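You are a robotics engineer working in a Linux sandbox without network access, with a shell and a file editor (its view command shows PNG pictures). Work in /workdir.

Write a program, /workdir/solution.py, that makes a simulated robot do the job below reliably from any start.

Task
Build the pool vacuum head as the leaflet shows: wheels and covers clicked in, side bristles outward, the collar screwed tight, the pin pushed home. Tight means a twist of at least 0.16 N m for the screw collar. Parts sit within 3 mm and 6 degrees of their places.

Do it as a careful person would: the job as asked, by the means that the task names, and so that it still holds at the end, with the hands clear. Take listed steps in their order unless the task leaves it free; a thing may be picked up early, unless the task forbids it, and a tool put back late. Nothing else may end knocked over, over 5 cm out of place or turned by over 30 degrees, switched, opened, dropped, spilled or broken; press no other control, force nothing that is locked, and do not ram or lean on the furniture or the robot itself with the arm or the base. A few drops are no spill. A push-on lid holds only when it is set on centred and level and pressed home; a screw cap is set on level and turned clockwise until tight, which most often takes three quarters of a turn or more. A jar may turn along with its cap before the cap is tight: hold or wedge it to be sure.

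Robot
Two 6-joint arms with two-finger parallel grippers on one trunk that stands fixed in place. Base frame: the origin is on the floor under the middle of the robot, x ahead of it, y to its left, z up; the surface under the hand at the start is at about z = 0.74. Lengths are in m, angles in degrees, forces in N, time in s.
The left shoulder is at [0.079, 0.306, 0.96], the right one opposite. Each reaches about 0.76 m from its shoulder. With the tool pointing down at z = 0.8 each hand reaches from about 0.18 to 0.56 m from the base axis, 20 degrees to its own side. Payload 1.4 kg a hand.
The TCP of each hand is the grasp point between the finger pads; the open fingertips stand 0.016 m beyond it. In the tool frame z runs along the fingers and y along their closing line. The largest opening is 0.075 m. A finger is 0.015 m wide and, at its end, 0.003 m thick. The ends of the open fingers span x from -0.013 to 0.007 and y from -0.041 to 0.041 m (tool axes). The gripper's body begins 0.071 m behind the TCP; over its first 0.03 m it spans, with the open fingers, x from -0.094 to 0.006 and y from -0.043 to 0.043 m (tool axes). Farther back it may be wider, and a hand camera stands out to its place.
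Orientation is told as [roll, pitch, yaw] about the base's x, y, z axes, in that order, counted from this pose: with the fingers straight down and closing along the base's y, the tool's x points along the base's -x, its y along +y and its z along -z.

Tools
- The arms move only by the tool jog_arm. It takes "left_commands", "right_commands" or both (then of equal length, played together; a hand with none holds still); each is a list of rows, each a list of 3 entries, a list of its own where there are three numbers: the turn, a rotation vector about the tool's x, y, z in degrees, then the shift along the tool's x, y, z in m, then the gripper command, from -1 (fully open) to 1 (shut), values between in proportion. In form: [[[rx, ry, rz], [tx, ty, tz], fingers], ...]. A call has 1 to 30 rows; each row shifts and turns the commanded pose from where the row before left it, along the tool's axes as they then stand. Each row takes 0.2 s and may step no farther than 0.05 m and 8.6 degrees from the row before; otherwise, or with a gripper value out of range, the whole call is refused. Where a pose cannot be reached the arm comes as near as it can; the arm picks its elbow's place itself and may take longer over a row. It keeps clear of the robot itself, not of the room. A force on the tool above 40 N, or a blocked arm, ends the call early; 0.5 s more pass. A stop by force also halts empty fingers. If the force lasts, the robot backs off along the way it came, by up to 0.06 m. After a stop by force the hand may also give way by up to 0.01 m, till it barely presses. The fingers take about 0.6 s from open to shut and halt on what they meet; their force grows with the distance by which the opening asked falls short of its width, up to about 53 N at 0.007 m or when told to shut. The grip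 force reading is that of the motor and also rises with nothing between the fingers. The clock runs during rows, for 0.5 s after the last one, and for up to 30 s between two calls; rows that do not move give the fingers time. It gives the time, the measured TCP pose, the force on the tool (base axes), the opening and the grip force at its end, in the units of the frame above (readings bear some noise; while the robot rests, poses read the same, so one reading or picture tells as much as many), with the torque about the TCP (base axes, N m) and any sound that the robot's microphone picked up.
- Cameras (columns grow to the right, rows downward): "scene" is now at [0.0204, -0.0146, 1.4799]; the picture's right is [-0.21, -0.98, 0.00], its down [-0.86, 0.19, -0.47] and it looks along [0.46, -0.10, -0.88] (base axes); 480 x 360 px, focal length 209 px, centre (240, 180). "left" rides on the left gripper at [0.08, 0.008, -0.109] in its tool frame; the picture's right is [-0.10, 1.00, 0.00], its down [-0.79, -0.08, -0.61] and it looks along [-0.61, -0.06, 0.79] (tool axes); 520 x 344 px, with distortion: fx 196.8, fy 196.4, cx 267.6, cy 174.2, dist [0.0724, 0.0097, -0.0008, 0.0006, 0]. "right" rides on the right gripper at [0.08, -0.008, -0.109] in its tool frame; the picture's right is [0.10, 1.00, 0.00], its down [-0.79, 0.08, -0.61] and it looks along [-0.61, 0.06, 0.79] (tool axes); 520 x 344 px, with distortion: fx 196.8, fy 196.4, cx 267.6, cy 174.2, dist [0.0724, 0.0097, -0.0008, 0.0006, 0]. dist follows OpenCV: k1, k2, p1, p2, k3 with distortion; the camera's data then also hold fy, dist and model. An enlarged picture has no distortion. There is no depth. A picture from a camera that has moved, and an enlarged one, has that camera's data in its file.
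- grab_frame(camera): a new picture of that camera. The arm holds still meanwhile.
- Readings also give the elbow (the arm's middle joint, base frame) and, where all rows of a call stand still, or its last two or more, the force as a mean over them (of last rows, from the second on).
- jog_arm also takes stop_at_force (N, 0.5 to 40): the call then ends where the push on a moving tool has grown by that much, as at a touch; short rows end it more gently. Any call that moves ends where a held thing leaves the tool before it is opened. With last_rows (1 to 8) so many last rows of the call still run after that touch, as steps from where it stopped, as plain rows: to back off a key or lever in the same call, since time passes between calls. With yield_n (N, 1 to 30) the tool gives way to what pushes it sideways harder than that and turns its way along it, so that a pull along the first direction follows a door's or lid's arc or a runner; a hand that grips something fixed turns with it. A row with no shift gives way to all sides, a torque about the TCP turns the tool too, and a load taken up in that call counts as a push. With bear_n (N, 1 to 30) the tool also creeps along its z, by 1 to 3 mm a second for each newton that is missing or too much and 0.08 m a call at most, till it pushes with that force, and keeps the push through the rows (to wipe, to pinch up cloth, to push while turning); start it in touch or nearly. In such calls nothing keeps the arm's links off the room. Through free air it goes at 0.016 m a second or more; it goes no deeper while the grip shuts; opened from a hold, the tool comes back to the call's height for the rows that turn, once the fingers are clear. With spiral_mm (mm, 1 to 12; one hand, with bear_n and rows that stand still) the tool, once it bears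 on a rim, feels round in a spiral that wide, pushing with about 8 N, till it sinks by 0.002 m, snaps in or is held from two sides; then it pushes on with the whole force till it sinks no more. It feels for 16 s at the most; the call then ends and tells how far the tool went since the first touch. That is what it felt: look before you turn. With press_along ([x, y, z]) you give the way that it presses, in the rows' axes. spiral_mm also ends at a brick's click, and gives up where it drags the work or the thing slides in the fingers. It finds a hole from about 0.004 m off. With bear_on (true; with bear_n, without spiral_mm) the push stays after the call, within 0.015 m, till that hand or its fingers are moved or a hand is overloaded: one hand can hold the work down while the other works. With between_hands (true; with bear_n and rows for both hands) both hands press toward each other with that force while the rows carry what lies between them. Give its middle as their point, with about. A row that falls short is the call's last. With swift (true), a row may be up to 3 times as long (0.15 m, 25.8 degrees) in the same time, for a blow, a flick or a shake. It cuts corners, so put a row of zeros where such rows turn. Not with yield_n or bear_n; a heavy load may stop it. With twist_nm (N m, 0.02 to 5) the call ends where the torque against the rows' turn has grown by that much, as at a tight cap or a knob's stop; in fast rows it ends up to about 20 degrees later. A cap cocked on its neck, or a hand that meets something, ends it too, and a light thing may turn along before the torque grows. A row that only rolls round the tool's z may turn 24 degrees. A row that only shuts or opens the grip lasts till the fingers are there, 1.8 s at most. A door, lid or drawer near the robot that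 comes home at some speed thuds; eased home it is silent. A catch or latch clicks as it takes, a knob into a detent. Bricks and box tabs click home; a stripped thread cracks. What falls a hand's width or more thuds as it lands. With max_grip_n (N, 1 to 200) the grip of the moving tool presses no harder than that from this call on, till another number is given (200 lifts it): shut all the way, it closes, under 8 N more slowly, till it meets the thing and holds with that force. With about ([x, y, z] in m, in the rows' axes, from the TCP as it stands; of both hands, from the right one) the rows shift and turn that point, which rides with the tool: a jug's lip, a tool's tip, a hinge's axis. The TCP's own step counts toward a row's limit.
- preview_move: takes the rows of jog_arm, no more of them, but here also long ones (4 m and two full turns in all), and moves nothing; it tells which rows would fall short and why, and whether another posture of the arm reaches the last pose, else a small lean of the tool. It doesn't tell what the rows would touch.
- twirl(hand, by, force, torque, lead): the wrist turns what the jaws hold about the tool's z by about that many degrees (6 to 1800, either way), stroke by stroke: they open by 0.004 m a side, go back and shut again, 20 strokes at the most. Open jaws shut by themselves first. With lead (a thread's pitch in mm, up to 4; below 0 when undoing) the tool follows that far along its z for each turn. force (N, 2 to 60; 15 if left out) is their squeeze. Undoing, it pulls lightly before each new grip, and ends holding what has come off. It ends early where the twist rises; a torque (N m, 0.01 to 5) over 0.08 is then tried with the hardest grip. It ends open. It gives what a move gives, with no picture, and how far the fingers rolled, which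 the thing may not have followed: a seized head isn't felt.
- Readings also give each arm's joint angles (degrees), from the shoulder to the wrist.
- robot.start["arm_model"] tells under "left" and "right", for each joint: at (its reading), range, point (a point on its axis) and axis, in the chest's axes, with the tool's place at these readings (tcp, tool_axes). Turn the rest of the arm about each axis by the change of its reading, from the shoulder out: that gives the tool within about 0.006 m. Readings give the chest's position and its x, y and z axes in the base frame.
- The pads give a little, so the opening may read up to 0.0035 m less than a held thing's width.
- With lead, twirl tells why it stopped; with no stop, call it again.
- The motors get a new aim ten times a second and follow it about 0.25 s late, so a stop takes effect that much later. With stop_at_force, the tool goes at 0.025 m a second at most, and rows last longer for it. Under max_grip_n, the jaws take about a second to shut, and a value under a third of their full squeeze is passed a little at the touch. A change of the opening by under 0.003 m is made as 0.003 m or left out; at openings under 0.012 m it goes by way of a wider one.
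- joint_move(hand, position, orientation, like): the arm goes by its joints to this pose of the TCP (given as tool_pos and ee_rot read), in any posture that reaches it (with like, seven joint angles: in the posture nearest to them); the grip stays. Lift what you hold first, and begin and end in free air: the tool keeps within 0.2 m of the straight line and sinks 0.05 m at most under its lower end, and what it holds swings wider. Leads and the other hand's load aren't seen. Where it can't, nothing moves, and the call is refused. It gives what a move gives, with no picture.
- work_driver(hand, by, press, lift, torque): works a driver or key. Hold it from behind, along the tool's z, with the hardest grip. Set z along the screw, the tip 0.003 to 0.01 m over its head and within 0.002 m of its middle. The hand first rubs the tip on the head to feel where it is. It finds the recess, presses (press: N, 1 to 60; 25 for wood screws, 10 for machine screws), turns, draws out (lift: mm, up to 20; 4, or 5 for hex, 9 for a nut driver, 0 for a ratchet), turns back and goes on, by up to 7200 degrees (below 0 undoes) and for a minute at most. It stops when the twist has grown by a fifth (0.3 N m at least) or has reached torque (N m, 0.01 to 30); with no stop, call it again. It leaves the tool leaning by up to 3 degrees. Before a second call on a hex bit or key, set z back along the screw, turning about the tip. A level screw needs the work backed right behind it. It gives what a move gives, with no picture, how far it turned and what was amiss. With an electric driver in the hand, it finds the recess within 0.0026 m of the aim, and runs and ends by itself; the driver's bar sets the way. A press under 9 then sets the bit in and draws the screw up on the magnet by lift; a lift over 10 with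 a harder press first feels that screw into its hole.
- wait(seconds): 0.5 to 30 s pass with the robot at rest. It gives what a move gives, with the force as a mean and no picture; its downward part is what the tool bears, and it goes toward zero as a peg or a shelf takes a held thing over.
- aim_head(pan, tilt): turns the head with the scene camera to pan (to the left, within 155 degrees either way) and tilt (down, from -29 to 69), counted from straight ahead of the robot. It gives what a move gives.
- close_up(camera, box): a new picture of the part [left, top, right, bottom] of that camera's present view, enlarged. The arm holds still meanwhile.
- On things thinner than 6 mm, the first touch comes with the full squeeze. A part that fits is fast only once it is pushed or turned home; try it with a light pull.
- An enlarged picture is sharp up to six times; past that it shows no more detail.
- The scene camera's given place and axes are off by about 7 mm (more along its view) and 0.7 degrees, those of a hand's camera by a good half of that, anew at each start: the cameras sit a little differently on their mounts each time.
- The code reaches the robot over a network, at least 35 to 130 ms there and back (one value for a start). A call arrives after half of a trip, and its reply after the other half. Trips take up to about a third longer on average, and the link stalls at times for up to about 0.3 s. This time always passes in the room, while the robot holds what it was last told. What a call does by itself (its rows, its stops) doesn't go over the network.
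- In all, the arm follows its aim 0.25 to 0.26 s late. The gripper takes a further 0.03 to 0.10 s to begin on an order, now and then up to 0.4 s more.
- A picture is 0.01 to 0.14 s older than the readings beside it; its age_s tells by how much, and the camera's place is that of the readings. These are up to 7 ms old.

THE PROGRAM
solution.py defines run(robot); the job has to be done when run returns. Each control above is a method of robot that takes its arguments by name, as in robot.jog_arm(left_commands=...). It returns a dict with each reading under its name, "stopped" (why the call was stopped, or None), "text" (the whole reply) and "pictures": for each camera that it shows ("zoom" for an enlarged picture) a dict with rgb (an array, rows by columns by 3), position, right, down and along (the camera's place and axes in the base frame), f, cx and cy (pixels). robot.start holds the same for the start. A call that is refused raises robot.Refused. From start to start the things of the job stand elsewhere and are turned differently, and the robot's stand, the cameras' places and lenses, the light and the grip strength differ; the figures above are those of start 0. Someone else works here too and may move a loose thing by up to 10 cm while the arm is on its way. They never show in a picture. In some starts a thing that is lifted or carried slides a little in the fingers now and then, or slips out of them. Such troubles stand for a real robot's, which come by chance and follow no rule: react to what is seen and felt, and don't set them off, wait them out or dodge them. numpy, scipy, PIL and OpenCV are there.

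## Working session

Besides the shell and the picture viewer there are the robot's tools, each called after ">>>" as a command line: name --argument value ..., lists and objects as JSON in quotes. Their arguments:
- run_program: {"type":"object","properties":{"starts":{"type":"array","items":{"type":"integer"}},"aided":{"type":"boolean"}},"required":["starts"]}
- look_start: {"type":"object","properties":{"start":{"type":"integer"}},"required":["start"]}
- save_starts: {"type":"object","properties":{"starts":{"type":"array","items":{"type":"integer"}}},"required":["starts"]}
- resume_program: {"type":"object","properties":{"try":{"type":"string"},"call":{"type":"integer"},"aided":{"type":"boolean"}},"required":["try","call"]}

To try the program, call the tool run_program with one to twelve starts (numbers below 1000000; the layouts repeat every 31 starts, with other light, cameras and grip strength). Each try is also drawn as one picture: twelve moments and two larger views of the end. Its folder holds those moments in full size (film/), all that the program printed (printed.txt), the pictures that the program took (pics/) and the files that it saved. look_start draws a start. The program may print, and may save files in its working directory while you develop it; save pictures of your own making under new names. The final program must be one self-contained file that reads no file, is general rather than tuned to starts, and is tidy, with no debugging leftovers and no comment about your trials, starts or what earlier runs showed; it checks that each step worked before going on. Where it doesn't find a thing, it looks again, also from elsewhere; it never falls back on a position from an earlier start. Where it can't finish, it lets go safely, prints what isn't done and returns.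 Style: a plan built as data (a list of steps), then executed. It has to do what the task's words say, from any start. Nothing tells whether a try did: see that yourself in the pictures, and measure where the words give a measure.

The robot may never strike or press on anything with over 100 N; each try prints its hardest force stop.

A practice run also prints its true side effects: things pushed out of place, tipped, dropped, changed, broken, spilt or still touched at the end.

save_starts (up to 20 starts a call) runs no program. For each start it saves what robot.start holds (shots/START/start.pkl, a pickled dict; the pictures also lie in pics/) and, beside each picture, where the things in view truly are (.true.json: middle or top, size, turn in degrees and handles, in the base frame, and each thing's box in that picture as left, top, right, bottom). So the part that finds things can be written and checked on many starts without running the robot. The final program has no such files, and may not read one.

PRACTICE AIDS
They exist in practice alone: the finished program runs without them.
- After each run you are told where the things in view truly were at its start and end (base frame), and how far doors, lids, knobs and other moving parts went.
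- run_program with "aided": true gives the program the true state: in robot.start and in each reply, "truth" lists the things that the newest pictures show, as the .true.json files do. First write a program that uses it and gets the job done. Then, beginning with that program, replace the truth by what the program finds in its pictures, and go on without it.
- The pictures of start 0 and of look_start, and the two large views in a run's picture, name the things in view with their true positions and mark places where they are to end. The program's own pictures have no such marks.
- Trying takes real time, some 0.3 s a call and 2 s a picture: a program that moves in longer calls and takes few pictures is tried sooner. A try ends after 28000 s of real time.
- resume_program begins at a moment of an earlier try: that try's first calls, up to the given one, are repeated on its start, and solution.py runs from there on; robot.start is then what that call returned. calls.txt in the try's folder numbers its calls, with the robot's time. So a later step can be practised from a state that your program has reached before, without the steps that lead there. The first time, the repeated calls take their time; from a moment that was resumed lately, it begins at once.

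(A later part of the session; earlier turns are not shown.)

>>> run_program --starts '[268,270,272,274,275,276,278,282,287,297]'

```text
start 268: the program ran to its end; ended at 2050 s after 1214 calls; force stops 0; side effects: none; picture: runs/037_start268/film.png
truly, at the start (base frame, m): vacuum head deck middle [0.381, -0.106, 0.771], turned -90.0 degrees; ballast weight middle [0.372, 0.234, 0.748], turned -8.0 degrees; ballast weight middle [0.282, 0.302, 0.748], turned -56.0 degrees; ballast weight middle [0.316, 0.419, 0.748], turned 160.0 degrees; ballast weight middle [0.528, 0.417, 0.748], turned -14.0 degrees; side brush middle [0.348, -0.511, 0.752], turned -142.0 degrees; side brush middle [0.438, -0.531, 0.752], turned 180.0 degrees; slip ring middle [0.553, 0.067, 0.756], turned -85.0 degrees; hose swivel middle [0.567, -0.081, 0.769], turned -71.0 degrees; pole fork middle [0.566, -0.284, 0.802], turned -128.0 degrees; fork pin middle [0.257, -0.49, 0.748], turned 106.0 degrees; vacuum wheel middle [0.261, 0.228, 0.76], turned 91.0 degrees; weight cover middle [0.256, -0.348, 0.748], turned -44.0 degrees; vacuum wheel middle [0.248, 0.094, 0.76], turned 22.0 degrees; weight cover middle [0.336, -0.594, 0.748], turned 126.0 degrees; vacuum wheel middle [0.672, 0.183, 0.76], turned -52.0 degrees
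truly, at the end (base frame, m): vacuum head deck middle [0.375, -0.107, 0.771], turned -94.0 degrees; ballast weight middle [0.416, -0.033, 0.764], turned -94.0 degrees; ballast weight middle [0.405, -0.186, 0.764], turned 86.0 degrees; ballast weight middle [0.344, -0.028, 0.764], turned 86.0 degrees; ballast weight middle [0.334, -0.182, 0.764], turned -94.0 degrees; side brush middle [0.387, 0.068, 0.768], turned 86.0 degrees; side brush middle [0.362, -0.282, 0.768], turned -94.0 degrees; slip ring middle [0.375, -0.107, 0.792], turned -149.0 degrees; hose swivel middle [0.375, -0.107, 0.824], turned 31.0 degrees; pole fork middle [0.429, -0.111, 0.818], turned -94.0 degrees; fork pin middle [0.428, -0.119, 0.79], turned -95.0 degrees; vacuum wheel middle [0.401, -0.243, 0.761], turned 86.0 degrees; weight cover middle [0.333, -0.181, 0.769], turned 86.0 degrees; vacuum wheel middle [0.329, -0.238, 0.761], turned -94.0 degrees; weight cover middle [0.344, -0.028, 0.769], turned -94.0 degrees; vacuum wheel middle [0.42, 0.024, 0.761], turned -94.0 degrees
The vacuum head is built.

start 270: the program ran to its end; ended at 1988 s after 1186 calls; force stops 0; side effects: none; picture: runs/037_start270/film.png
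truly, at the start (base frame, m): vacuum head deck middle [0.381, -0.035, 0.771], turned -90.0 degrees; ballast weight middle [0.44, 0.5, 0.748], turned 29.0 degrees; ballast weight middle [0.624, 0.321, 0.748], turned 129.0 degrees; ballast weight middle [0.256, 0.334, 0.748], turned -33.0 degrees; ballast weight middle [0.306, 0.466, 0.748], turned -16.0 degrees; side brush middle [0.254, -0.249, 0.752], turned -166.0 degrees; side brush middle [0.33, -0.54, 0.752], turned 64.0 degrees; slip ring middle [0.554, 0.101, 0.756], turned -116.0 degrees; hose swivel middle [0.59, 0.205, 0.769], turned -129.0 degrees; pole fork middle [0.523, -0.199, 0.802], turned -96.0 degrees; fork pin middle [0.371, -0.48, 0.748], turned 1.0 degrees; vacuum wheel middle [0.268, 0.18, 0.76], turned -22.0 degrees; weight cover middle [0.439, -0.297, 0.748], turned 36.0 degrees; vacuum wheel middle [0.366, 0.372, 0.76], turned 140.0 degrees; weight cover middle [0.445, -0.464, 0.748], turned -34.0 degrees; vacuum wheel middle [0.397, 0.316, 0.76], turned -98.0 degrees
truly, at the end (base frame, m): vacuum head deck middle [0.373, -0.035, 0.771], turned -91.0 degrees; ballast weight middle [0.336, -0.111, 0.764], turned -90.0 degrees; ballast weight middle [0.408, -0.112, 0.764], turned 90.0 degrees; ballast weight middle [0.338, 0.042, 0.764], turned -90.0 degrees; ballast weight middle [0.41, 0.042, 0.764], turned -90.0 degrees; side brush middle [0.372, -0.21, 0.768], turned -91.0 degrees; side brush middle [0.375, 0.14, 0.768], turned 89.0 degrees; slip ring middle [0.373, -0.035, 0.792], turned 169.0 degrees; hose swivel middle [0.373, -0.035, 0.824], turned -161.0 degrees; pole fork middle [0.427, -0.035, 0.818], turned -91.0 degrees; fork pin middle [0.427, -0.043, 0.79], turned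 -91.0 degrees; vacuum wheel middle [0.336, -0.169, 0.761], turned -90.0 degrees; weight cover middle [0.337, -0.112, 0.769], turned 89.0 degrees; vacuum wheel middle [0.408, -0.169, 0.761], turned 90.0 degrees; weight cover middle [0.41, 0.042, 0.769], turned 90.0 degrees; vacuum wheel middle [0.338, 0.099, 0.761], turned -90.0 degrees
Trying to fit the ring: the ring is out of reach.
The vacuum head is built.

start 272: the program ran to its end; ended at 2462 s after 1466 calls; force stops 0; side effects: none; picture: runs/037_start272/film.png
truly, at the start (base frame, m): vacuum head deck middle [0.452, -0.035, 0.771], turned -90.0 degrees; ballast weight middle [0.691, 0.378, 0.748], turned 149.0 degrees; ballast weight middle [0.413, 0.398, 0.748], turned 137.0 degrees; ballast weight middle [0.497, 0.306, 0.748], turned -30.0 degrees; ballast weight middle [0.472, 0.462, 0.748], turned 169.0 degrees; side brush middle [0.686, -0.285, 0.752], turned 43.0 degrees; side brush middle [0.504, -0.409, 0.752], turned -141.0 degrees; slip ring middle [0.63, 0.109, 0.756], turned -102.0 degrees; hose swivel middle [0.391, -0.312, 0.769], turned -85.0 degrees; pole fork middle [0.589, -0.244, 0.802], turned -106.0 degrees; fork pin middle [0.488, -0.57, 0.748], turned 74.0 degrees; vacuum wheel middle [0.688, 0.233, 0.76], turned 0.0 degrees; weight cover middle [0.327, -0.242, 0.748], turned -151.0 degrees; vacuum wheel middle [0.599, 0.366, 0.76], turned 157.0 degrees; weight cover middle [0.428, -0.431, 0.748], turned -90.0 degrees; vacuum wheel middle [0.353, 0.326, 0.76], turned 117.0 degrees
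truly, at the end (base frame, m): vacuum head deck middle [0.445, -0.031, 0.771], turned -90.0 degrees; ballast weight middle [0.481, 0.046, 0.764], turned 90.0 degrees; ballast weight middle [0.481, -0.108, 0.764], turned 90.0 degrees; ballast weight middle [0.409, -0.108, 0.764], turned -90.0 degrees; ballast weight middle [0.409, 0.046, 0.764], turned 90.0 degrees; side brush middle [0.445, -0.206, 0.768], turned -90.0 degrees; side brush middle [0.446, 0.145, 0.768], turned 90.0 degrees; hose swivel middle [0.446, -0.031, 0.824], turned -147.0 degrees; pole fork middle [0.499, -0.03, 0.818], turned -90.0 degrees; fork pin middle [0.499, -0.039, 0.79], turned -90.0 degrees; vacuum wheel middle [0.481, 0.103, 0.761], turned 89.0 degrees; weight cover middle [0.409, -0.108, 0.769], turned -90.0 degrees; vacuum wheel middle [0.481, -0.165, 0.761], turned 90.0 degrees; weight cover middle [0.409, 0.046, 0.769], turned 90.0 degrees; vacuum wheel middle [0.409, -0.165, 0.761], turned 90.0 degrees; weight cover middle [0.481, -0.108, 0.769], turned -90.0 degrees
Trying to fit the wheel no. 1: the wheel is not where it was.
The vacuum head is built.

start 274: the program ran to its end; ended at 2264 s after 1283 calls; force stops 0; side effects: none; picture: runs/037_start274/film.png
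truly, at the start (base frame, m): vacuum head deck middle [0.381, 0.035, 0.771], turned -90.0 degrees; ballast weight middle [0.295, 0.432, 0.748], turned 24.0 degrees; ballast weight middle [0.625, 0.34, 0.748], turned 44.0 degrees; ballast weight middle [0.466, 0.485, 0.748], turned 147.0 degrees; side brush middle [0.295, -0.289, 0.752], turned -62.0 degrees; side brush middle [0.531, -0.395, 0.752], turned -102.0 degrees; slip ring middle [0.52, 0.174, 0.756], turned -83.0 degrees; hose swivel middle [0.582, 0.077, 0.769], turned -71.0 degrees; pole fork middle [0.514, -0.148, 0.802], turned -82.0 degrees; fork pin middle [0.469, -0.2, 0.748], turned -149.0 degrees; vacuum wheel middle [0.385, 0.401, 0.76], turned -67.0 degrees; weight cover middle [0.32, -0.381, 0.748], turned 97.0 degrees; vacuum wheel middle [0.509, 0.554, 0.76], turned 73.0 degrees; weight cover middle [0.277, -0.167, 0.748], turned 141.0 degrees; vacuum wheel middle [0.256, 0.219, 0.76], turned 122.0 degrees; weight cover middle [0.588, -0.205, 0.748], turned 138.0 degrees
truly, at the end (base frame, m): vacuum head deck middle [0.372, 0.044, 0.771], turned -90.0 degrees; ballast weight middle [0.336, 0.12, 0.764], turned -90.0 degrees; ballast weight middle [0.336, -0.034, 0.764], turned 91.0 degrees; side brush middle [0.371, 0.219, 0.768], turned 91.0 degrees; side brush middle [0.373, -0.132, 0.768], turned -90.0 degrees; slip ring middle [0.373, 0.044, 0.792], turned -112.0 degrees; hose swivel middle [0.372, 0.044, 0.824], turned -31.0 degrees; pole fork middle [0.426, 0.044, 0.818], turned -90.0 degrees; fork pin middle [0.426, 0.036, 0.79], turned -91.0 degrees; vacuum wheel middle [0.337, -0.091, 0.761], turned -89.0 degrees; weight cover middle [0.336, 0.12, 0.769], turned -89.0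 degrees; vacuum wheel middle [0.335, 0.177, 0.761], turned 90.0 degrees; weight cover middle [0.337, -0.034, 0.769], turned -89.0 degrees; vacuum wheel middle [0.407, 0.178, 0.761], turned 90.0 degrees; weight cover middle [0.409, -0.033, 0.769], turned -90.0 degrees; vacuum wheel middle [0.409, -0.09, 0.761], turned -89.0 degrees
Trying to fit the brush no. 1: stopped in row 8 (right hand): the held thing left the tool; the commanded pose is now the measured one.
Trying to fit the collar: the collar is not where it was.
The vacuum head is built.

start 275: the program ran to its end; ended at 2629 s after 1579 calls; force stops 0; side effects: none; picture: runs/037_start275/film.png
truly, at the start (base frame, m): vacuum head deck middle [0.452, -0.035, 0.771], turned -90.0 degrees; ballast weight middle [0.388, 0.36, 0.748], turned -132.0 degrees; ballast weight middle [0.565, 0.397, 0.748], turned -8.0 degrees; ballast weight middle [0.326, 0.473, 0.748], turned 96.0 degrees; ballast weight middle [0.517, 0.514, 0.748], turned 143.0 degrees; side brush middle [0.376, -0.366, 0.752], turned -61.0 degrees; side brush middle [0.345, -0.547, 0.752], turned 156.0 degrees; slip ring middle [0.615, 0.096, 0.756], turned -93.0 degrees; hose swivel middle [0.515, -0.294, 0.769], turned 132.0 degrees; pole fork middle [0.56, -0.236, 0.802], turned -66.0 degrees; fork pin middle [0.609, -0.304, 0.748], turned 21.0 degrees; vacuum wheel middle [0.575, 0.175, 0.76], turned -150.0 degrees; weight cover middle [0.543, -0.459, 0.748], turned -119.0 degrees; vacuum wheel middle [0.318, 0.317, 0.76], turned -55.0 degrees; weight cover middle [0.703, -0.357, 0.748], turned -98.0 degrees; vacuum wheel middle [0.409, 0.5, 0.76], turned 8.0 degrees
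truly, at the end (base frame, m): vacuum head deck middle [0.445, -0.035, 0.771], turned -90.0 degrees; ballast weight middle [0.481, -0.112, 0.764], turned 90.0 degrees; ballast weight middle [0.409, -0.112, 0.764], turned -90.0 degrees; ballast weight middle [0.482, 0.042, 0.764], turned -90.0 degrees; ballast weight middle [0.41, 0.042, 0.764], turned 90.0 degrees; side brush middle [0.446, 0.141, 0.768], turned 90.0 degrees; side brush middle [0.444, -0.21, 0.768], turned -90.0 degrees; hose swivel middle [0.446, -0.034, 0.824], turned 1.0 degrees; pole fork middle [0.499, -0.034, 0.818], turned -90.0 degrees; fork pin middle [0.499, -0.043, 0.79], turned -90.0 degrees; vacuum wheel middle [0.481, -0.169, 0.761], turned -90.0 degrees; weight cover middle [0.482, 0.042, 0.769], turned -90.0 degrees; vacuum wheel middle [0.409, -0.169, 0.761], turned 90.0 degrees; weight cover middle [0.481, -0.112, 0.769], turned 90.0 degrees; vacuum wheel middle [0.41, 0.099, 0.761], turned -90.0 degrees; weight cover middle [0.41, 0.042, 0.769], turned -90.0 degrees
Trying to fit the cover no. 4: the cover is out of reach.
Trying to fit the brush no. 1: stopped in row 8 (right hand): the held thing left the tool; the commanded pose is now the measured one.
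Trying to fit the brush no. 1: the brush does not go in.
The vacuum head is built.

start 276: the program ran to its end; ended at 2159 s after 1195 calls; force stops 0; side effects: none; picture: runs/037_start276/film.png
truly, at the start (base frame, m): vacuum head deck middle [0.381, -0.106, 0.771], turned -90.0 degrees; ballast weight middle [0.353, 0.265, 0.748], turned 5.0 degrees; ballast weight middle [0.338, 0.437, 0.748], turned -22.0 degrees; ballast weight middle [0.499, 0.32, 0.748], turned -132.0 degrees; ballast weight middle [0.281, 0.341, 0.748], turned -105.0 degrees; side brush middle [0.594, -0.333, 0.752], turned 42.0 degrees; side brush middle [0.413, -0.594, 0.752], turned 90.0 degrees; slip ring middle [0.527, 0.033, 0.756], turned -77.0 degrees; hose swivel middle [0.476, -0.058, 0.769], turned -71.0 degrees; pole fork middle [0.526, -0.265, 0.802], turned -94.0 degrees; fork pin middle [0.365, -0.507, 0.748], turned 75.0 degrees; vacuum wheel middle [0.59, 0.172, 0.76], turned -119.0 degrees; weight cover middle [0.596, -0.477, 0.748], turned -100.0 degrees; vacuum wheel middle [0.25, 0.232, 0.76], turned 116.0 degrees; weight cover middle [0.276, -0.545, 0.748], turned 105.0 degrees; vacuum wheel middle [0.576, 0.245, 0.76], turned 38.0 degrees
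truly, at the end (base frame, m): vacuum head deck middle [0.372, -0.109, 0.771], turned -122.0 degrees; ballast weight middle [0.3, -0.155, 0.764], turned -122.0 degrees; ballast weight middle [0.383, -0.025, 0.764], turned -123.0 degrees; ballast weight middle [0.443, -0.063, 0.764], turned 58.0 degrees; ballast weight middle [0.361, -0.194, 0.764], turned -122.0 degrees; side brush middle [0.278, -0.258, 0.768], turned -123.0 degrees; side brush middle [0.466, 0.04, 0.768], turned 58.0 degrees; slip ring middle [0.372, -0.109, 0.792], turned -94.0 degrees; hose swivel middle [0.371, -0.109, 0.824], turned 91.0 degrees; pole fork middle [0.418, -0.138, 0.818], turned -122.0 degrees; fork pin middle [0.413, -0.145, 0.79], turned -122.0 degrees; vacuum wheel middle [0.474, -0.015, 0.761], turned -123.0 degrees; weight cover middle [0.361, -0.193, 0.769], turned -122.0 degrees; vacuum wheel middle [0.33, -0.241, 0.761], turned 59.0 degrees; weight cover middle [0.443, -0.063, 0.769], turned -122.0 degrees; vacuum wheel middle [0.413, 0.023, 0.761], turned 57.0 degrees
Trying to fit the wheel no. 2: the wheel is not where it was.
Trying to fit the cover no. 2: the cover is not where it was.
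Trying to screw the collar tight: the deck is not where it was.
The vacuum head is built.

start 278: the program ran to its end; ended at 2222 s after 1263 calls; force stops 0; side effects: none; picture: runs/037_start278/film.png
truly, at the start (base frame, m): vacuum head deck middle [0.452, -0.035, 0.771], turned -90.0 degrees; ballast weight middle [0.466, 0.532, 0.748], turned 51.0 degrees; ballast weight middle [0.329, 0.395, 0.748], turned 124.0 degrees; ballast weight middle [0.703, 0.328, 0.748], turned 33.0 degrees; ballast weight middle [0.634, 0.476, 0.748], turned 27.0 degrees; side brush middle [0.395, -0.421, 0.752], turned 69.0 degrees; side brush middle [0.406, -0.312, 0.752], turned -91.0 degrees; slip ring middle [0.607, 0.088, 0.756], turned -82.0 degrees; hose swivel middle [0.551, -0.049, 0.769], turned -61.0 degrees; pole fork middle [0.562, -0.238, 0.802], turned -91.0 degrees; fork pin middle [0.54, -0.333, 0.748], turned 82.0 degrees; vacuum wheel middle [0.611, 0.313, 0.76], turned -4.0 degrees; weight cover middle [0.325, -0.267, 0.748], turned -145.0 degrees; vacuum wheel middle [0.461, 0.233, 0.766], turned -99.0 degrees; weight cover middle [0.336, -0.369, 0.748], turned 68.0 degrees; vacuum wheel middle [0.317, 0.318, 0.76], turned -108.0 degrees
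truly, at the end (base frame, m): vacuum head deck middle [0.447, -0.035, 0.771], turned -91.0 degrees; ballast weight middle [0.41, -0.112, 0.764], turned -91.0 degrees; ballast weight middle [0.482, -0.112, 0.764], turned -91.0 degrees; ballast weight middle [0.484, 0.042, 0.764], turned -91.0 degrees; ballast weight middle [0.413, 0.042, 0.764], turned -90.0 degrees; side brush middle [0.449, 0.141, 0.768], turned 89.0 degrees; side brush middle [0.445, -0.211, 0.768], turned -91.0 degrees; slip ring middle [0.448, -0.035, 0.792], turned -173.0 degrees; hose swivel middle [0.447, -0.036, 0.824], turned -47.0 degrees; pole fork middle [0.501, -0.035, 0.818], turned -91.0 degrees; fork pin middle [0.502, -0.044, 0.79], turned -91.0 degrees; vacuum wheel middle [0.485, 0.099, 0.761], turned -91.0 degrees; weight cover middle [0.482, -0.112, 0.769], turned -91.0 degrees; vacuum wheel middle [0.413, 0.099, 0.761], turned -91.0 degrees; weight cover middle [0.412, 0.042, 0.769], turned 90.0 degrees; vacuum wheel middle [0.41, -0.169, 0.761], turned -90.0 degrees
Trying to fit the weight no. 1: the weight is not in its seat.
The vacuum head is built.

start 282: the program ran to its end; ended at 2070 s after 1183 calls; force stops 0; side effects: none; picture: runs/037_start282/film.png
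truly, at the start (base frame, m): vacuum head deck middle [0.381, 0.035, 0.771], turned -90.0 degrees; ballast weight middle [0.612, 0.455, 0.748], turned -56.0 degrees; ballast weight middle [0.283, 0.392, 0.748], turned 46.0 degrees; ballast weight middle [0.587, 0.577, 0.748], turned 31.0 degrees; ballast weight middle [0.52, 0.521, 0.748], turned -13.0 degrees; side brush middle [0.426, -0.47, 0.752], turned 44.0 degrees; side brush middle [0.608, -0.202, 0.752], turned -143.0 degrees; slip ring middle [0.536, 0.155, 0.756], turned -90.0 degrees; hose swivel middle [0.577, 0.244, 0.769], turned -162.0 degrees; pole fork middle [0.535, -0.174, 0.802], turned -91.0 degrees; fork pin middle [0.414, -0.314, 0.748], turned 102.0 degrees; vacuum wheel middle [0.479, 0.245, 0.76], turned 33.0 degrees; weight cover middle [0.35, -0.263, 0.748], turned -122.0 degrees; vacuum wheel middle [0.357, 0.48, 0.76], turned 118.0 degrees; weight cover middle [0.297, -0.408, 0.748], turned -85.0 degrees; weight cover middle [0.464, -0.238, 0.748], turned -71.0 degrees
truly, at the end (base frame, m): vacuum head deck middle [0.378, 0.039, 0.771], turned -90.0 degrees; ballast weight middle [0.413, 0.117, 0.764], turned -90.0 degrees; ballast weight middle [0.341, -0.038, 0.764], turned -90.0 degrees; ballast weight middle [0.341, 0.116, 0.764], turned -90.0 degrees; ballast weight middle [0.413, -0.038, 0.764], turned -90.0 degrees; side brush middle [0.377, 0.215, 0.768], turned 90.0 degrees; side brush middle [0.378, -0.137, 0.768], turned -90.0 degrees; slip ring middle [0.378, 0.039, 0.792], turned 93.0 degrees; hose swivel middle [0.248, 0.01, 0.769], turned 80.0 degrees; pole fork middle [0.432, 0.04, 0.818], turned 90.0 degrees; fork pin middle [0.432, 0.031, 0.79], turned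 -90.0 degrees; vacuum wheel middle [0.341, 0.173, 0.761], turned 90.0 degrees; weight cover middle [0.413, 0.116, 0.769], turned -90.0 degrees; vacuum wheel middle [0.414, -0.095, 0.761], turned 91.0 degrees; weight cover middle [0.341, 0.116, 0.769], turned 90.0 degrees; vacuum wheel middle [0.413, 0.173, 0.761], turned 90.0 degrees
The vacuum head is built.

start 287: the program ran to its end; ended at 2188 s after 1290 calls; force stops 0; side effects: none; picture: runs/037_start287/film.png
truly, at the start (base frame, m): vacuum head deck middle [0.416, 0.0, 0.771], turned -90.0 degrees; ballast weight middle [0.331, 0.54, 0.748], turned 52.0 degrees; ballast weight middle [0.715, 0.326, 0.748], turned 0.0 degrees; ballast weight middle [0.591, 0.376, 0.748], turned 160.0 degrees; ballast weight middle [0.532, 0.501, 0.748], turned 172.0 degrees; side brush middle [0.513, -0.444, 0.752], turned 178.0 degrees; side brush middle [0.392, -0.309, 0.752], turned -64.0 degrees; slip ring middle [0.577, 0.137, 0.756], turned -108.0 degrees; hose swivel middle [0.581, 0.024, 0.769], turned -61.0 degrees; pole fork middle [0.562, -0.195, 0.802], turned -83.0 degrees; vacuum wheel middle [0.484, 0.389, 0.76], turned -96.0 degrees; weight cover middle [0.307, -0.208, 0.748], turned -68.0 degrees; vacuum wheel middle [0.362, 0.45, 0.76], turned -121.0 degrees; weight cover middle [0.617, -0.298, 0.748], turned 102.0 degrees; vacuum wheel middle [0.632, 0.247, 0.76], turned -153.0 degrees; weight cover middle [0.472, -0.289, 0.748], turned -52.0 degrees
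truly, at the end (base frame, m): vacuum head deck middle [0.413, 0.003, 0.771], turned -90.0 degrees; ballast weight middle [0.377, -0.073, 0.764], turned -90.0 degrees; ballast weight middle [0.449, 0.08, 0.764], turned -90.0 degrees; ballast weight middle [0.377, 0.08, 0.764], turned -90.0 degrees; ballast weight middle [0.449, -0.073, 0.764], turned 90.0 degrees; side brush middle [0.413, 0.179, 0.768], turned 90.0 degrees; side brush middle [0.413, -0.173, 0.768], turned -90.0 degrees; slip ring middle [0.414, 0.003, 0.792], turned 161.0 degrees; hose swivel middle [0.413, 0.003, 0.824], turned -107.0 degrees; pole fork middle [0.467, 0.004, 0.818], turned -90.0 degrees; fork pin middle [0.467, -0.005, 0.79], turned -90.0 degrees; vacuum wheel middle [0.377, 0.137, 0.761], turned -90.0 degrees; weight cover middle [0.377, 0.08, 0.769], turned -90.0 degrees; vacuum wheel middle [0.449, -0.131, 0.761], turned -90.0 degrees; weight cover middle [0.449, -0.074, 0.769], turned 90.0 degrees; vacuum wheel middle [0.449, 0.137, 0.761], turned -90.0 degrees
The vacuum head is built.

start 297: the program ran to its end; ended at 1918 s after 1140 calls; force stops 0; side effects: none; picture: runs/037_start297/film.png
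truly, at the start (base frame, m): vacuum head deck middle [0.381, 0.035, 0.771], turned -90.0 degrees; ballast weight middle [0.249, 0.349, 0.748], turned -132.0 degrees; ballast weight middle [0.629, 0.345, 0.748], turned -169.0 degrees; ballast weight middle [0.539, 0.555, 0.748], turned -158.0 degrees; ballast weight middle [0.369, 0.507, 0.748], turned -128.0 degrees; side brush middle [0.368, -0.34, 0.752], turned -111.0 degrees; side brush middle [0.334, -0.421, 0.752], turned 28.0 degrees; slip ring middle [0.53, 0.183, 0.756], turned -101.0 degrees; hose swivel middle [0.583, 0.268, 0.769], turned 122.0 degrees; pole fork middle [0.528, -0.144, 0.802], turned -67.0 degrees; fork pin middle [0.262, -0.205, 0.748], turned -116.0 degrees; vacuum wheel middle [0.342, 0.427, 0.76], turned 84.0 degrees; weight cover middle [0.573, -0.202, 0.748], turned -28.0 degrees; vacuum wheel middle [0.263, 0.235, 0.76], turned -122.0 degrees; weight cover middle [0.271, -0.315, 0.748], turned -99.0 degrees; vacuum wheel middle [0.488, 0.252, 0.76], turned 127.0 degrees
truly, at the end (base frame, m): vacuum head deck middle [0.379, 0.036, 0.771], turned -90.0 degrees; ballast weight middle [0.343, 0.113, 0.764], turned 90.0 degrees; ballast weight middle [0.415, -0.04, 0.764], turned 90.0 degrees; ballast weight middle [0.343, -0.04, 0.764], turned 90.0 degrees; side brush middle [0.379, -0.139, 0.768], turned -90.0 degrees; side brush middle [0.379, 0.212, 0.768], turned 90.0 degrees; slip ring middle [0.379, 0.036, 0.792], turned -176.0 degrees; hose swivel middle [0.379, 0.036, 0.824], turned 76.0 degrees; pole fork middle [0.433, 0.037, 0.818], turned -90.0 degrees; fork pin middle [0.433, 0.028, 0.79], turned -90.0 degrees; vacuum wheel middle [0.343, -0.098, 0.761], turned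 90.0 degrees; weight cover middle [0.415, -0.041, 0.769], turned 90.0 degrees; vacuum wheel middle [0.343, 0.17, 0.761], turned -91.0 degrees; weight cover middle [0.343, -0.041, 0.769], turned -90.0 degrees; vacuum wheel middle [0.415, -0.098, 0.761], turned 90.0 degrees; weight cover middle [0.415, 0.113, 0.769], turned -90.0 degrees
Trying to fit the cover no. 4: the cover is out of reach.
The vacuum head is built.
```

```bash
cd /workdir && cmp solution.py tmp/final_036.py && echo same; ls runs/037_start282 runs/037_start282/film; cat runs/037_start282/printed.txt | head -80; wc -l runs/037_start282/calls.txt
```

```text
same
runs/037_start282:
calls.txt
film
film.png
pics
printed.txt
solution.py

runs/037_start282/film:
00_0s.png
01_55s.png
02_124s.png
03_193s.png
04_308s.png
05_477s.png
06_728s.png
07_948s.png
08_1170s.png
09_1371s.png
10_1687s.png
11_2070s.png
The vacuum head is built.
1183 runs/037_start282/calls.txt
```

View /workdir/runs/037_start282/film.png

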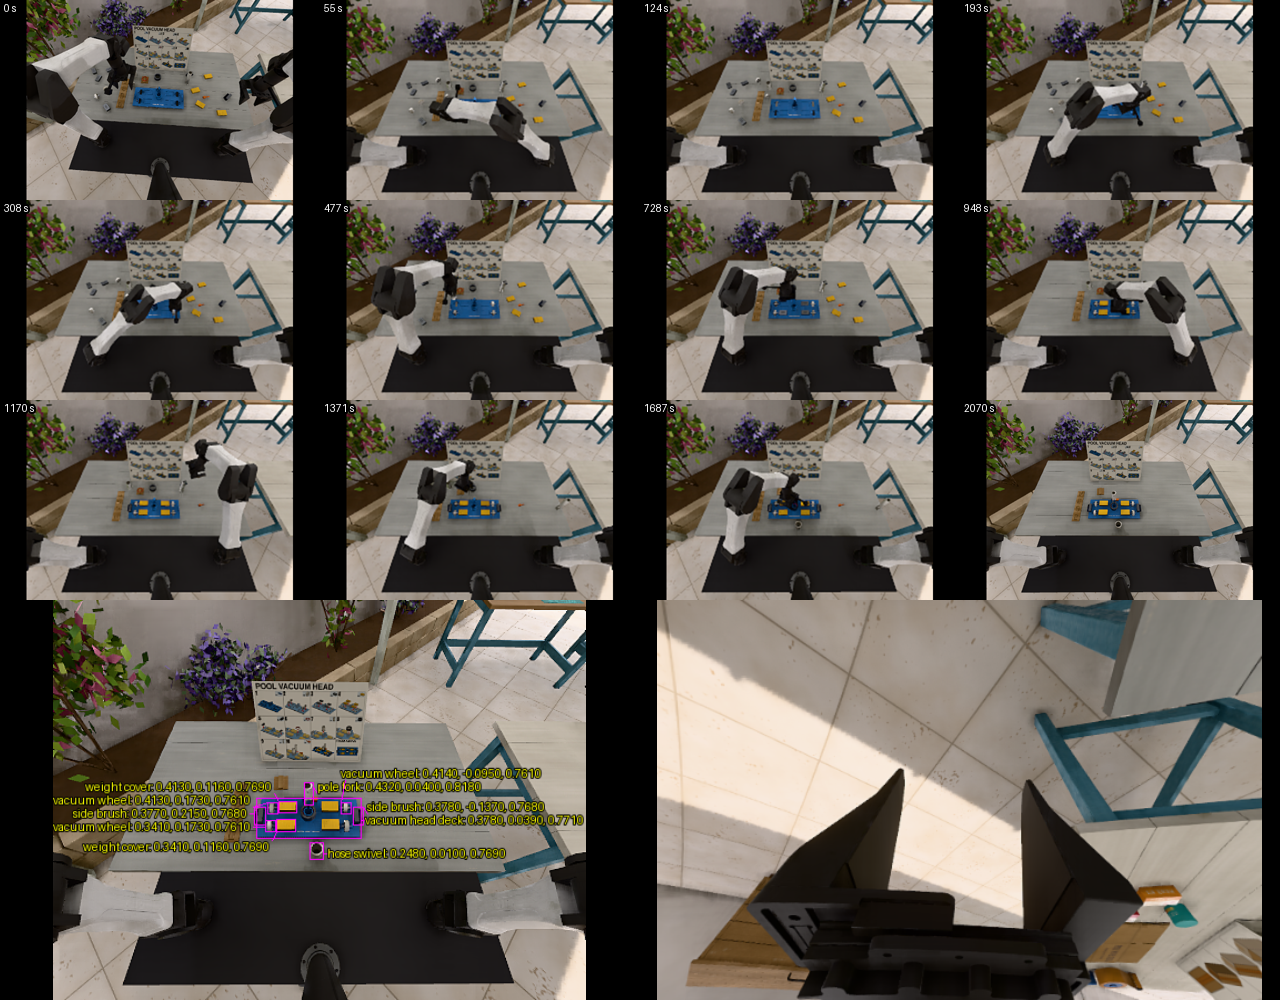

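>>> save_starts --starts '[227]'

```text
shots/227: start.pkl, pics/000_scene.true.json, pics/000_right.true.json, pics/000_left.true.json
```

```bash
cd /workdir && grep -n "swivel" solution.py | head -60; awk '{print}' runs/037_start282/calls.txt | cut -c1-150 | sed -n '1,3p'; grep -n " 13[0-9][0-9]\.\| 14[0-9][0-9]\.\| 15[0-9][0-9]\." runs/037_start282/calls.txt | cut -c1-130 | head -150
```

```text
283:def swivel_shape():
496:SWIVEL = Kind('swivel', swivel_shape(), 'white', 0, 0.95, pinches((0, 0, 12), 38.4, [0]),
501:FORK = Kind('fork', fork_shape(), 'white', 180, 0.85,       # from ahead, the swivel would hide its seat
1 0.8 s joint_move
2 7.0 s jog_arm
3 7.8 s joint_move
769:769 1300.4 s jog_arm
770:770 1301.7 s jog_arm
771:771 1303.1 s jog_arm
772:772 1305.7 s jog_arm
773:773 1305.8 s close_up
774:774 1305.9 s close_up
775:775 1313.4 s jog_arm
776:776 1315.0 s jog_arm
777:777 1315.8 s joint_move
778:778 1322.6 s jog_arm
779:779 1323.4 s jog_arm
780:780 1326.0 s jog_arm
781:781 1326.0 s close_up
782:782 1326.2 s close_up
783:783 1327.4 s joint_move
784:784 1334.2 s jog_arm
785:785 1334.3 s close_up
786:786 1334.5 s close_up
787:787 1335.6 s joint_move
788:788 1337.7 s jog_arm
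789:789 1344.5 s jog_arm
790:790 1348.6 s jog_arm
791:791 1350.4 s jog_arm
792:792 1350.5 s close_up
793:793 1350.7 s close_up
794:794 1353.4 s jog_arm
795:795 1353.5 s close_up
796:796 1355.9 s jog_arm
797:797 1356.0 s close_up
798:798 1357.6 s jog_arm
799:799 1359.0 s jog_arm
800:800 1360.5 s jog_arm
801:801 1361.9 s jog_arm
802:802 1363.3 s jog_arm
803:803 1366.3 s jog_arm
804:804 1368.3 s jog_arm
805:805 1368.4 s close_up
806:806 1371.0 s jog_arm
807:807 1377.7 s jog_arm
808:808 1381.1 s jog_arm
809:809 1381.9 s joint_move
810:810 1382.0 s close_up
811:811 1382.2 s close_up
812:812 1384.6 s jog_arm
813:813 1384.7 s close_up
814:814 1384.8 s close_up
815:815 1386.7 s jog_arm
816:816 1388.9 s jog_arm
817:817 1389.0 s close_up
818:818 1390.5 s jog_arm
819:819 1391.9 s jog_arm
820:820 1394.3 s jog_arm
821:821 1394.4 s close_up
822:822 1394.5 s close_up
823:823 1396.2 s joint_move
824:824 1402.9 s jog_arm
825:825 1406.7 s jog_arm
826:826 1406.8 s close_up
827:827 1407.0 s close_up
828:828 1409.5 s jog_arm
829:829 1409.6 s close_up
830:830 1412.0 s jog_arm
831:831 1412.1 s close_up
832:832 1414.1 s jog_arm
833:833 1415.5 s jog_arm
834:834 1417.0 s jog_arm
835:835 1418.4 s jog_arm
836:836 1420.2 s jog_arm
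837:837 1422.6 s jog_arm
838:838 1424.8 s jog_arm
839:839 1425.0 s close_up
840:840 1427.2 s jog_arm
841:841 1430.8 s jog_arm
842:842 1431.6 s joint_move
843:843 1431.7 s close_up
844:844 1431.8 s close_up
845:845 1434.5 s jog_arm
846:846 1434.6 s close_up
847:847 1434.7 s close_up
848:848 1436.5 s jog_arm
849:849 1438.0 s jog_arm
850:850 1439.4 s jog_arm
851:851 1440.8 s jog_arm
852:852 1442.2 s jog_arm
853:853 1443.6 s jog_arm
854:854 1445.0 s jog_arm
855:855 1446.5 s jog_arm
856:856 1448.7 s jog_arm
857:857 1448.8 s close_up
858:858 1450.8 s jog_arm
859:859 1452.1 s jog_arm
860:860 1453.5 s jog_arm
861:861 1456.0 s jog_arm
862:862 1456.1 s close_up
863:863 1456.2 s close_up
864:864 1457.8 s joint_move
865:865 1460.0 s jog_arm
866:866 1465.2 s jog_arm
867:867 1468.2 s jog_arm
868:868 1468.3 s close_up
869:869 1468.5 s close_up
870:870 1470.8 s jog_arm
871:871 1470.9 s close_up
872:872 1473.1 s jog_arm
873:873 1473.2 s close_up
874:874 1474.8 s jog_arm
875:875 1476.9 s jog_arm
876:876 1479.3 s jog_arm
877:877 1481.4 s jog_arm
878:878 1481.5 s close_up
879:879 1484.7 s jog_arm
880:880 1490.3 s jog_arm
881:881 1491.2 s joint_move
882:882 1491.2 s close_up
883:883 1491.4 s close_up
884:884 1493.8 s jog_arm
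885:885 1493.9 s close_up
886:886 1494.0 s close_up
887:887 1495.8 s jog_arm
888:888 1498.0 s jog_arm
889:889 1498.1 s close_up
890:890 1500.5 s jog_arm
891:891 1500.6 s close_up
892:892 1500.8 s close_up
893:893 1502.5 s jog_arm
894:894 1503.9 s jog_arm
895:895 1505.3 s jog_arm
896:896 1506.8 s jog_arm
897:897 1509.0 s jog_arm
898:898 1509.1 s close_up
899:899 1512.7 s jog_arm
900:900 1512.8 s close_up
901:901 1514.8 s jog_arm
902:902 1516.1 s jog_arm
903:903 1517.5 s jog_arm
904:904 1519.9 s jog_arm
905:905 1520.0 s close_up
906:906 1520.1 s close_up
907:907 1521.8 s joint_move
908:908 1524.3 s jog_arm
909:909 1530.9 s jog_arm
910:910 1533.3 s jog_arm
911:911 1536.0 s jog_arm
912:912 1536.1 s close_up
913:913 1536.2 s close_up
914:914 1538.5 s jog_arm
915:915 1538.6 s close_up
916:916 1540.8 s jog_arm
917:917 1540.9 s close_up
918:918 1543.2 s jog_arm
```

```bash
cd /workdir && ls src tools; wc -l src/*; cat tools/pm.py; cat tools/build.py
```

```text
src:
a_geometry.py
b_models.py
c_vision.py
d_arm.py
e_bench.py
f_plan.py
g_job.py
h_steps.py

tools:
build.py
ed.py
lg.sh
mont.py
mv.py
ov.sh
pk.py
pm.py
smoke.py
   187 src/a_geometry.py
   325 src/b_models.py
   376 src/c_vision.py
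   356 src/d_arm.py
   284 src/e_bench.py
   309 src/f_plan.py
   623 src/g_job.py
   233 src/h_steps.py
  2693 total
import glob,os,sys
def pics(run):
    calls=[l.split() for l in open(f'/workdir/runs/{run}/calls.txt')]
    cs=[(int(l[0]),float(l[1])) for l in calls if l[3]=='close_up']
    fs=sorted(glob.glob(f'/workdir/runs/{run}/pics/*_zoom.png'),key=lambda f:int(os.path.basename(f).split('_')[0]))
    assert len(cs)==len(fs),(len(cs),len(fs))
    return {c:f for (c,t),f in zip(cs,fs)}
if __name__=='__main__':
    m=pics(sys.argv[1]); print(' '.join(m[int(a)] for a in sys.argv[2:]))
"""build.py [main file] [state.pkl]: development build; build.py final: the clean one."""
import sys,glob,os,base64,re
os.chdir('/workdir')
src=''.join(open(f).read() for f in sorted(glob.glob('src/*.py')))
if sys.argv[1]=='final':
    src=''.join(l for l in src.splitlines(True) if not l.rstrip().endswith('# DEV'))
else:
    src+=open('dev/hooks.py').read()
    if len(sys.argv)>2: src+='STATE = pickle.loads(__import__("base64").b64decode(%r))\n'%base64.b64encode(open(sys.argv[2],'rb').read())
    src+=open(sys.argv[1]).read()
open('solution.py','w').write(src); compile(src,'solution.py','exec'); print(len(src.splitlines()),'lines')
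```

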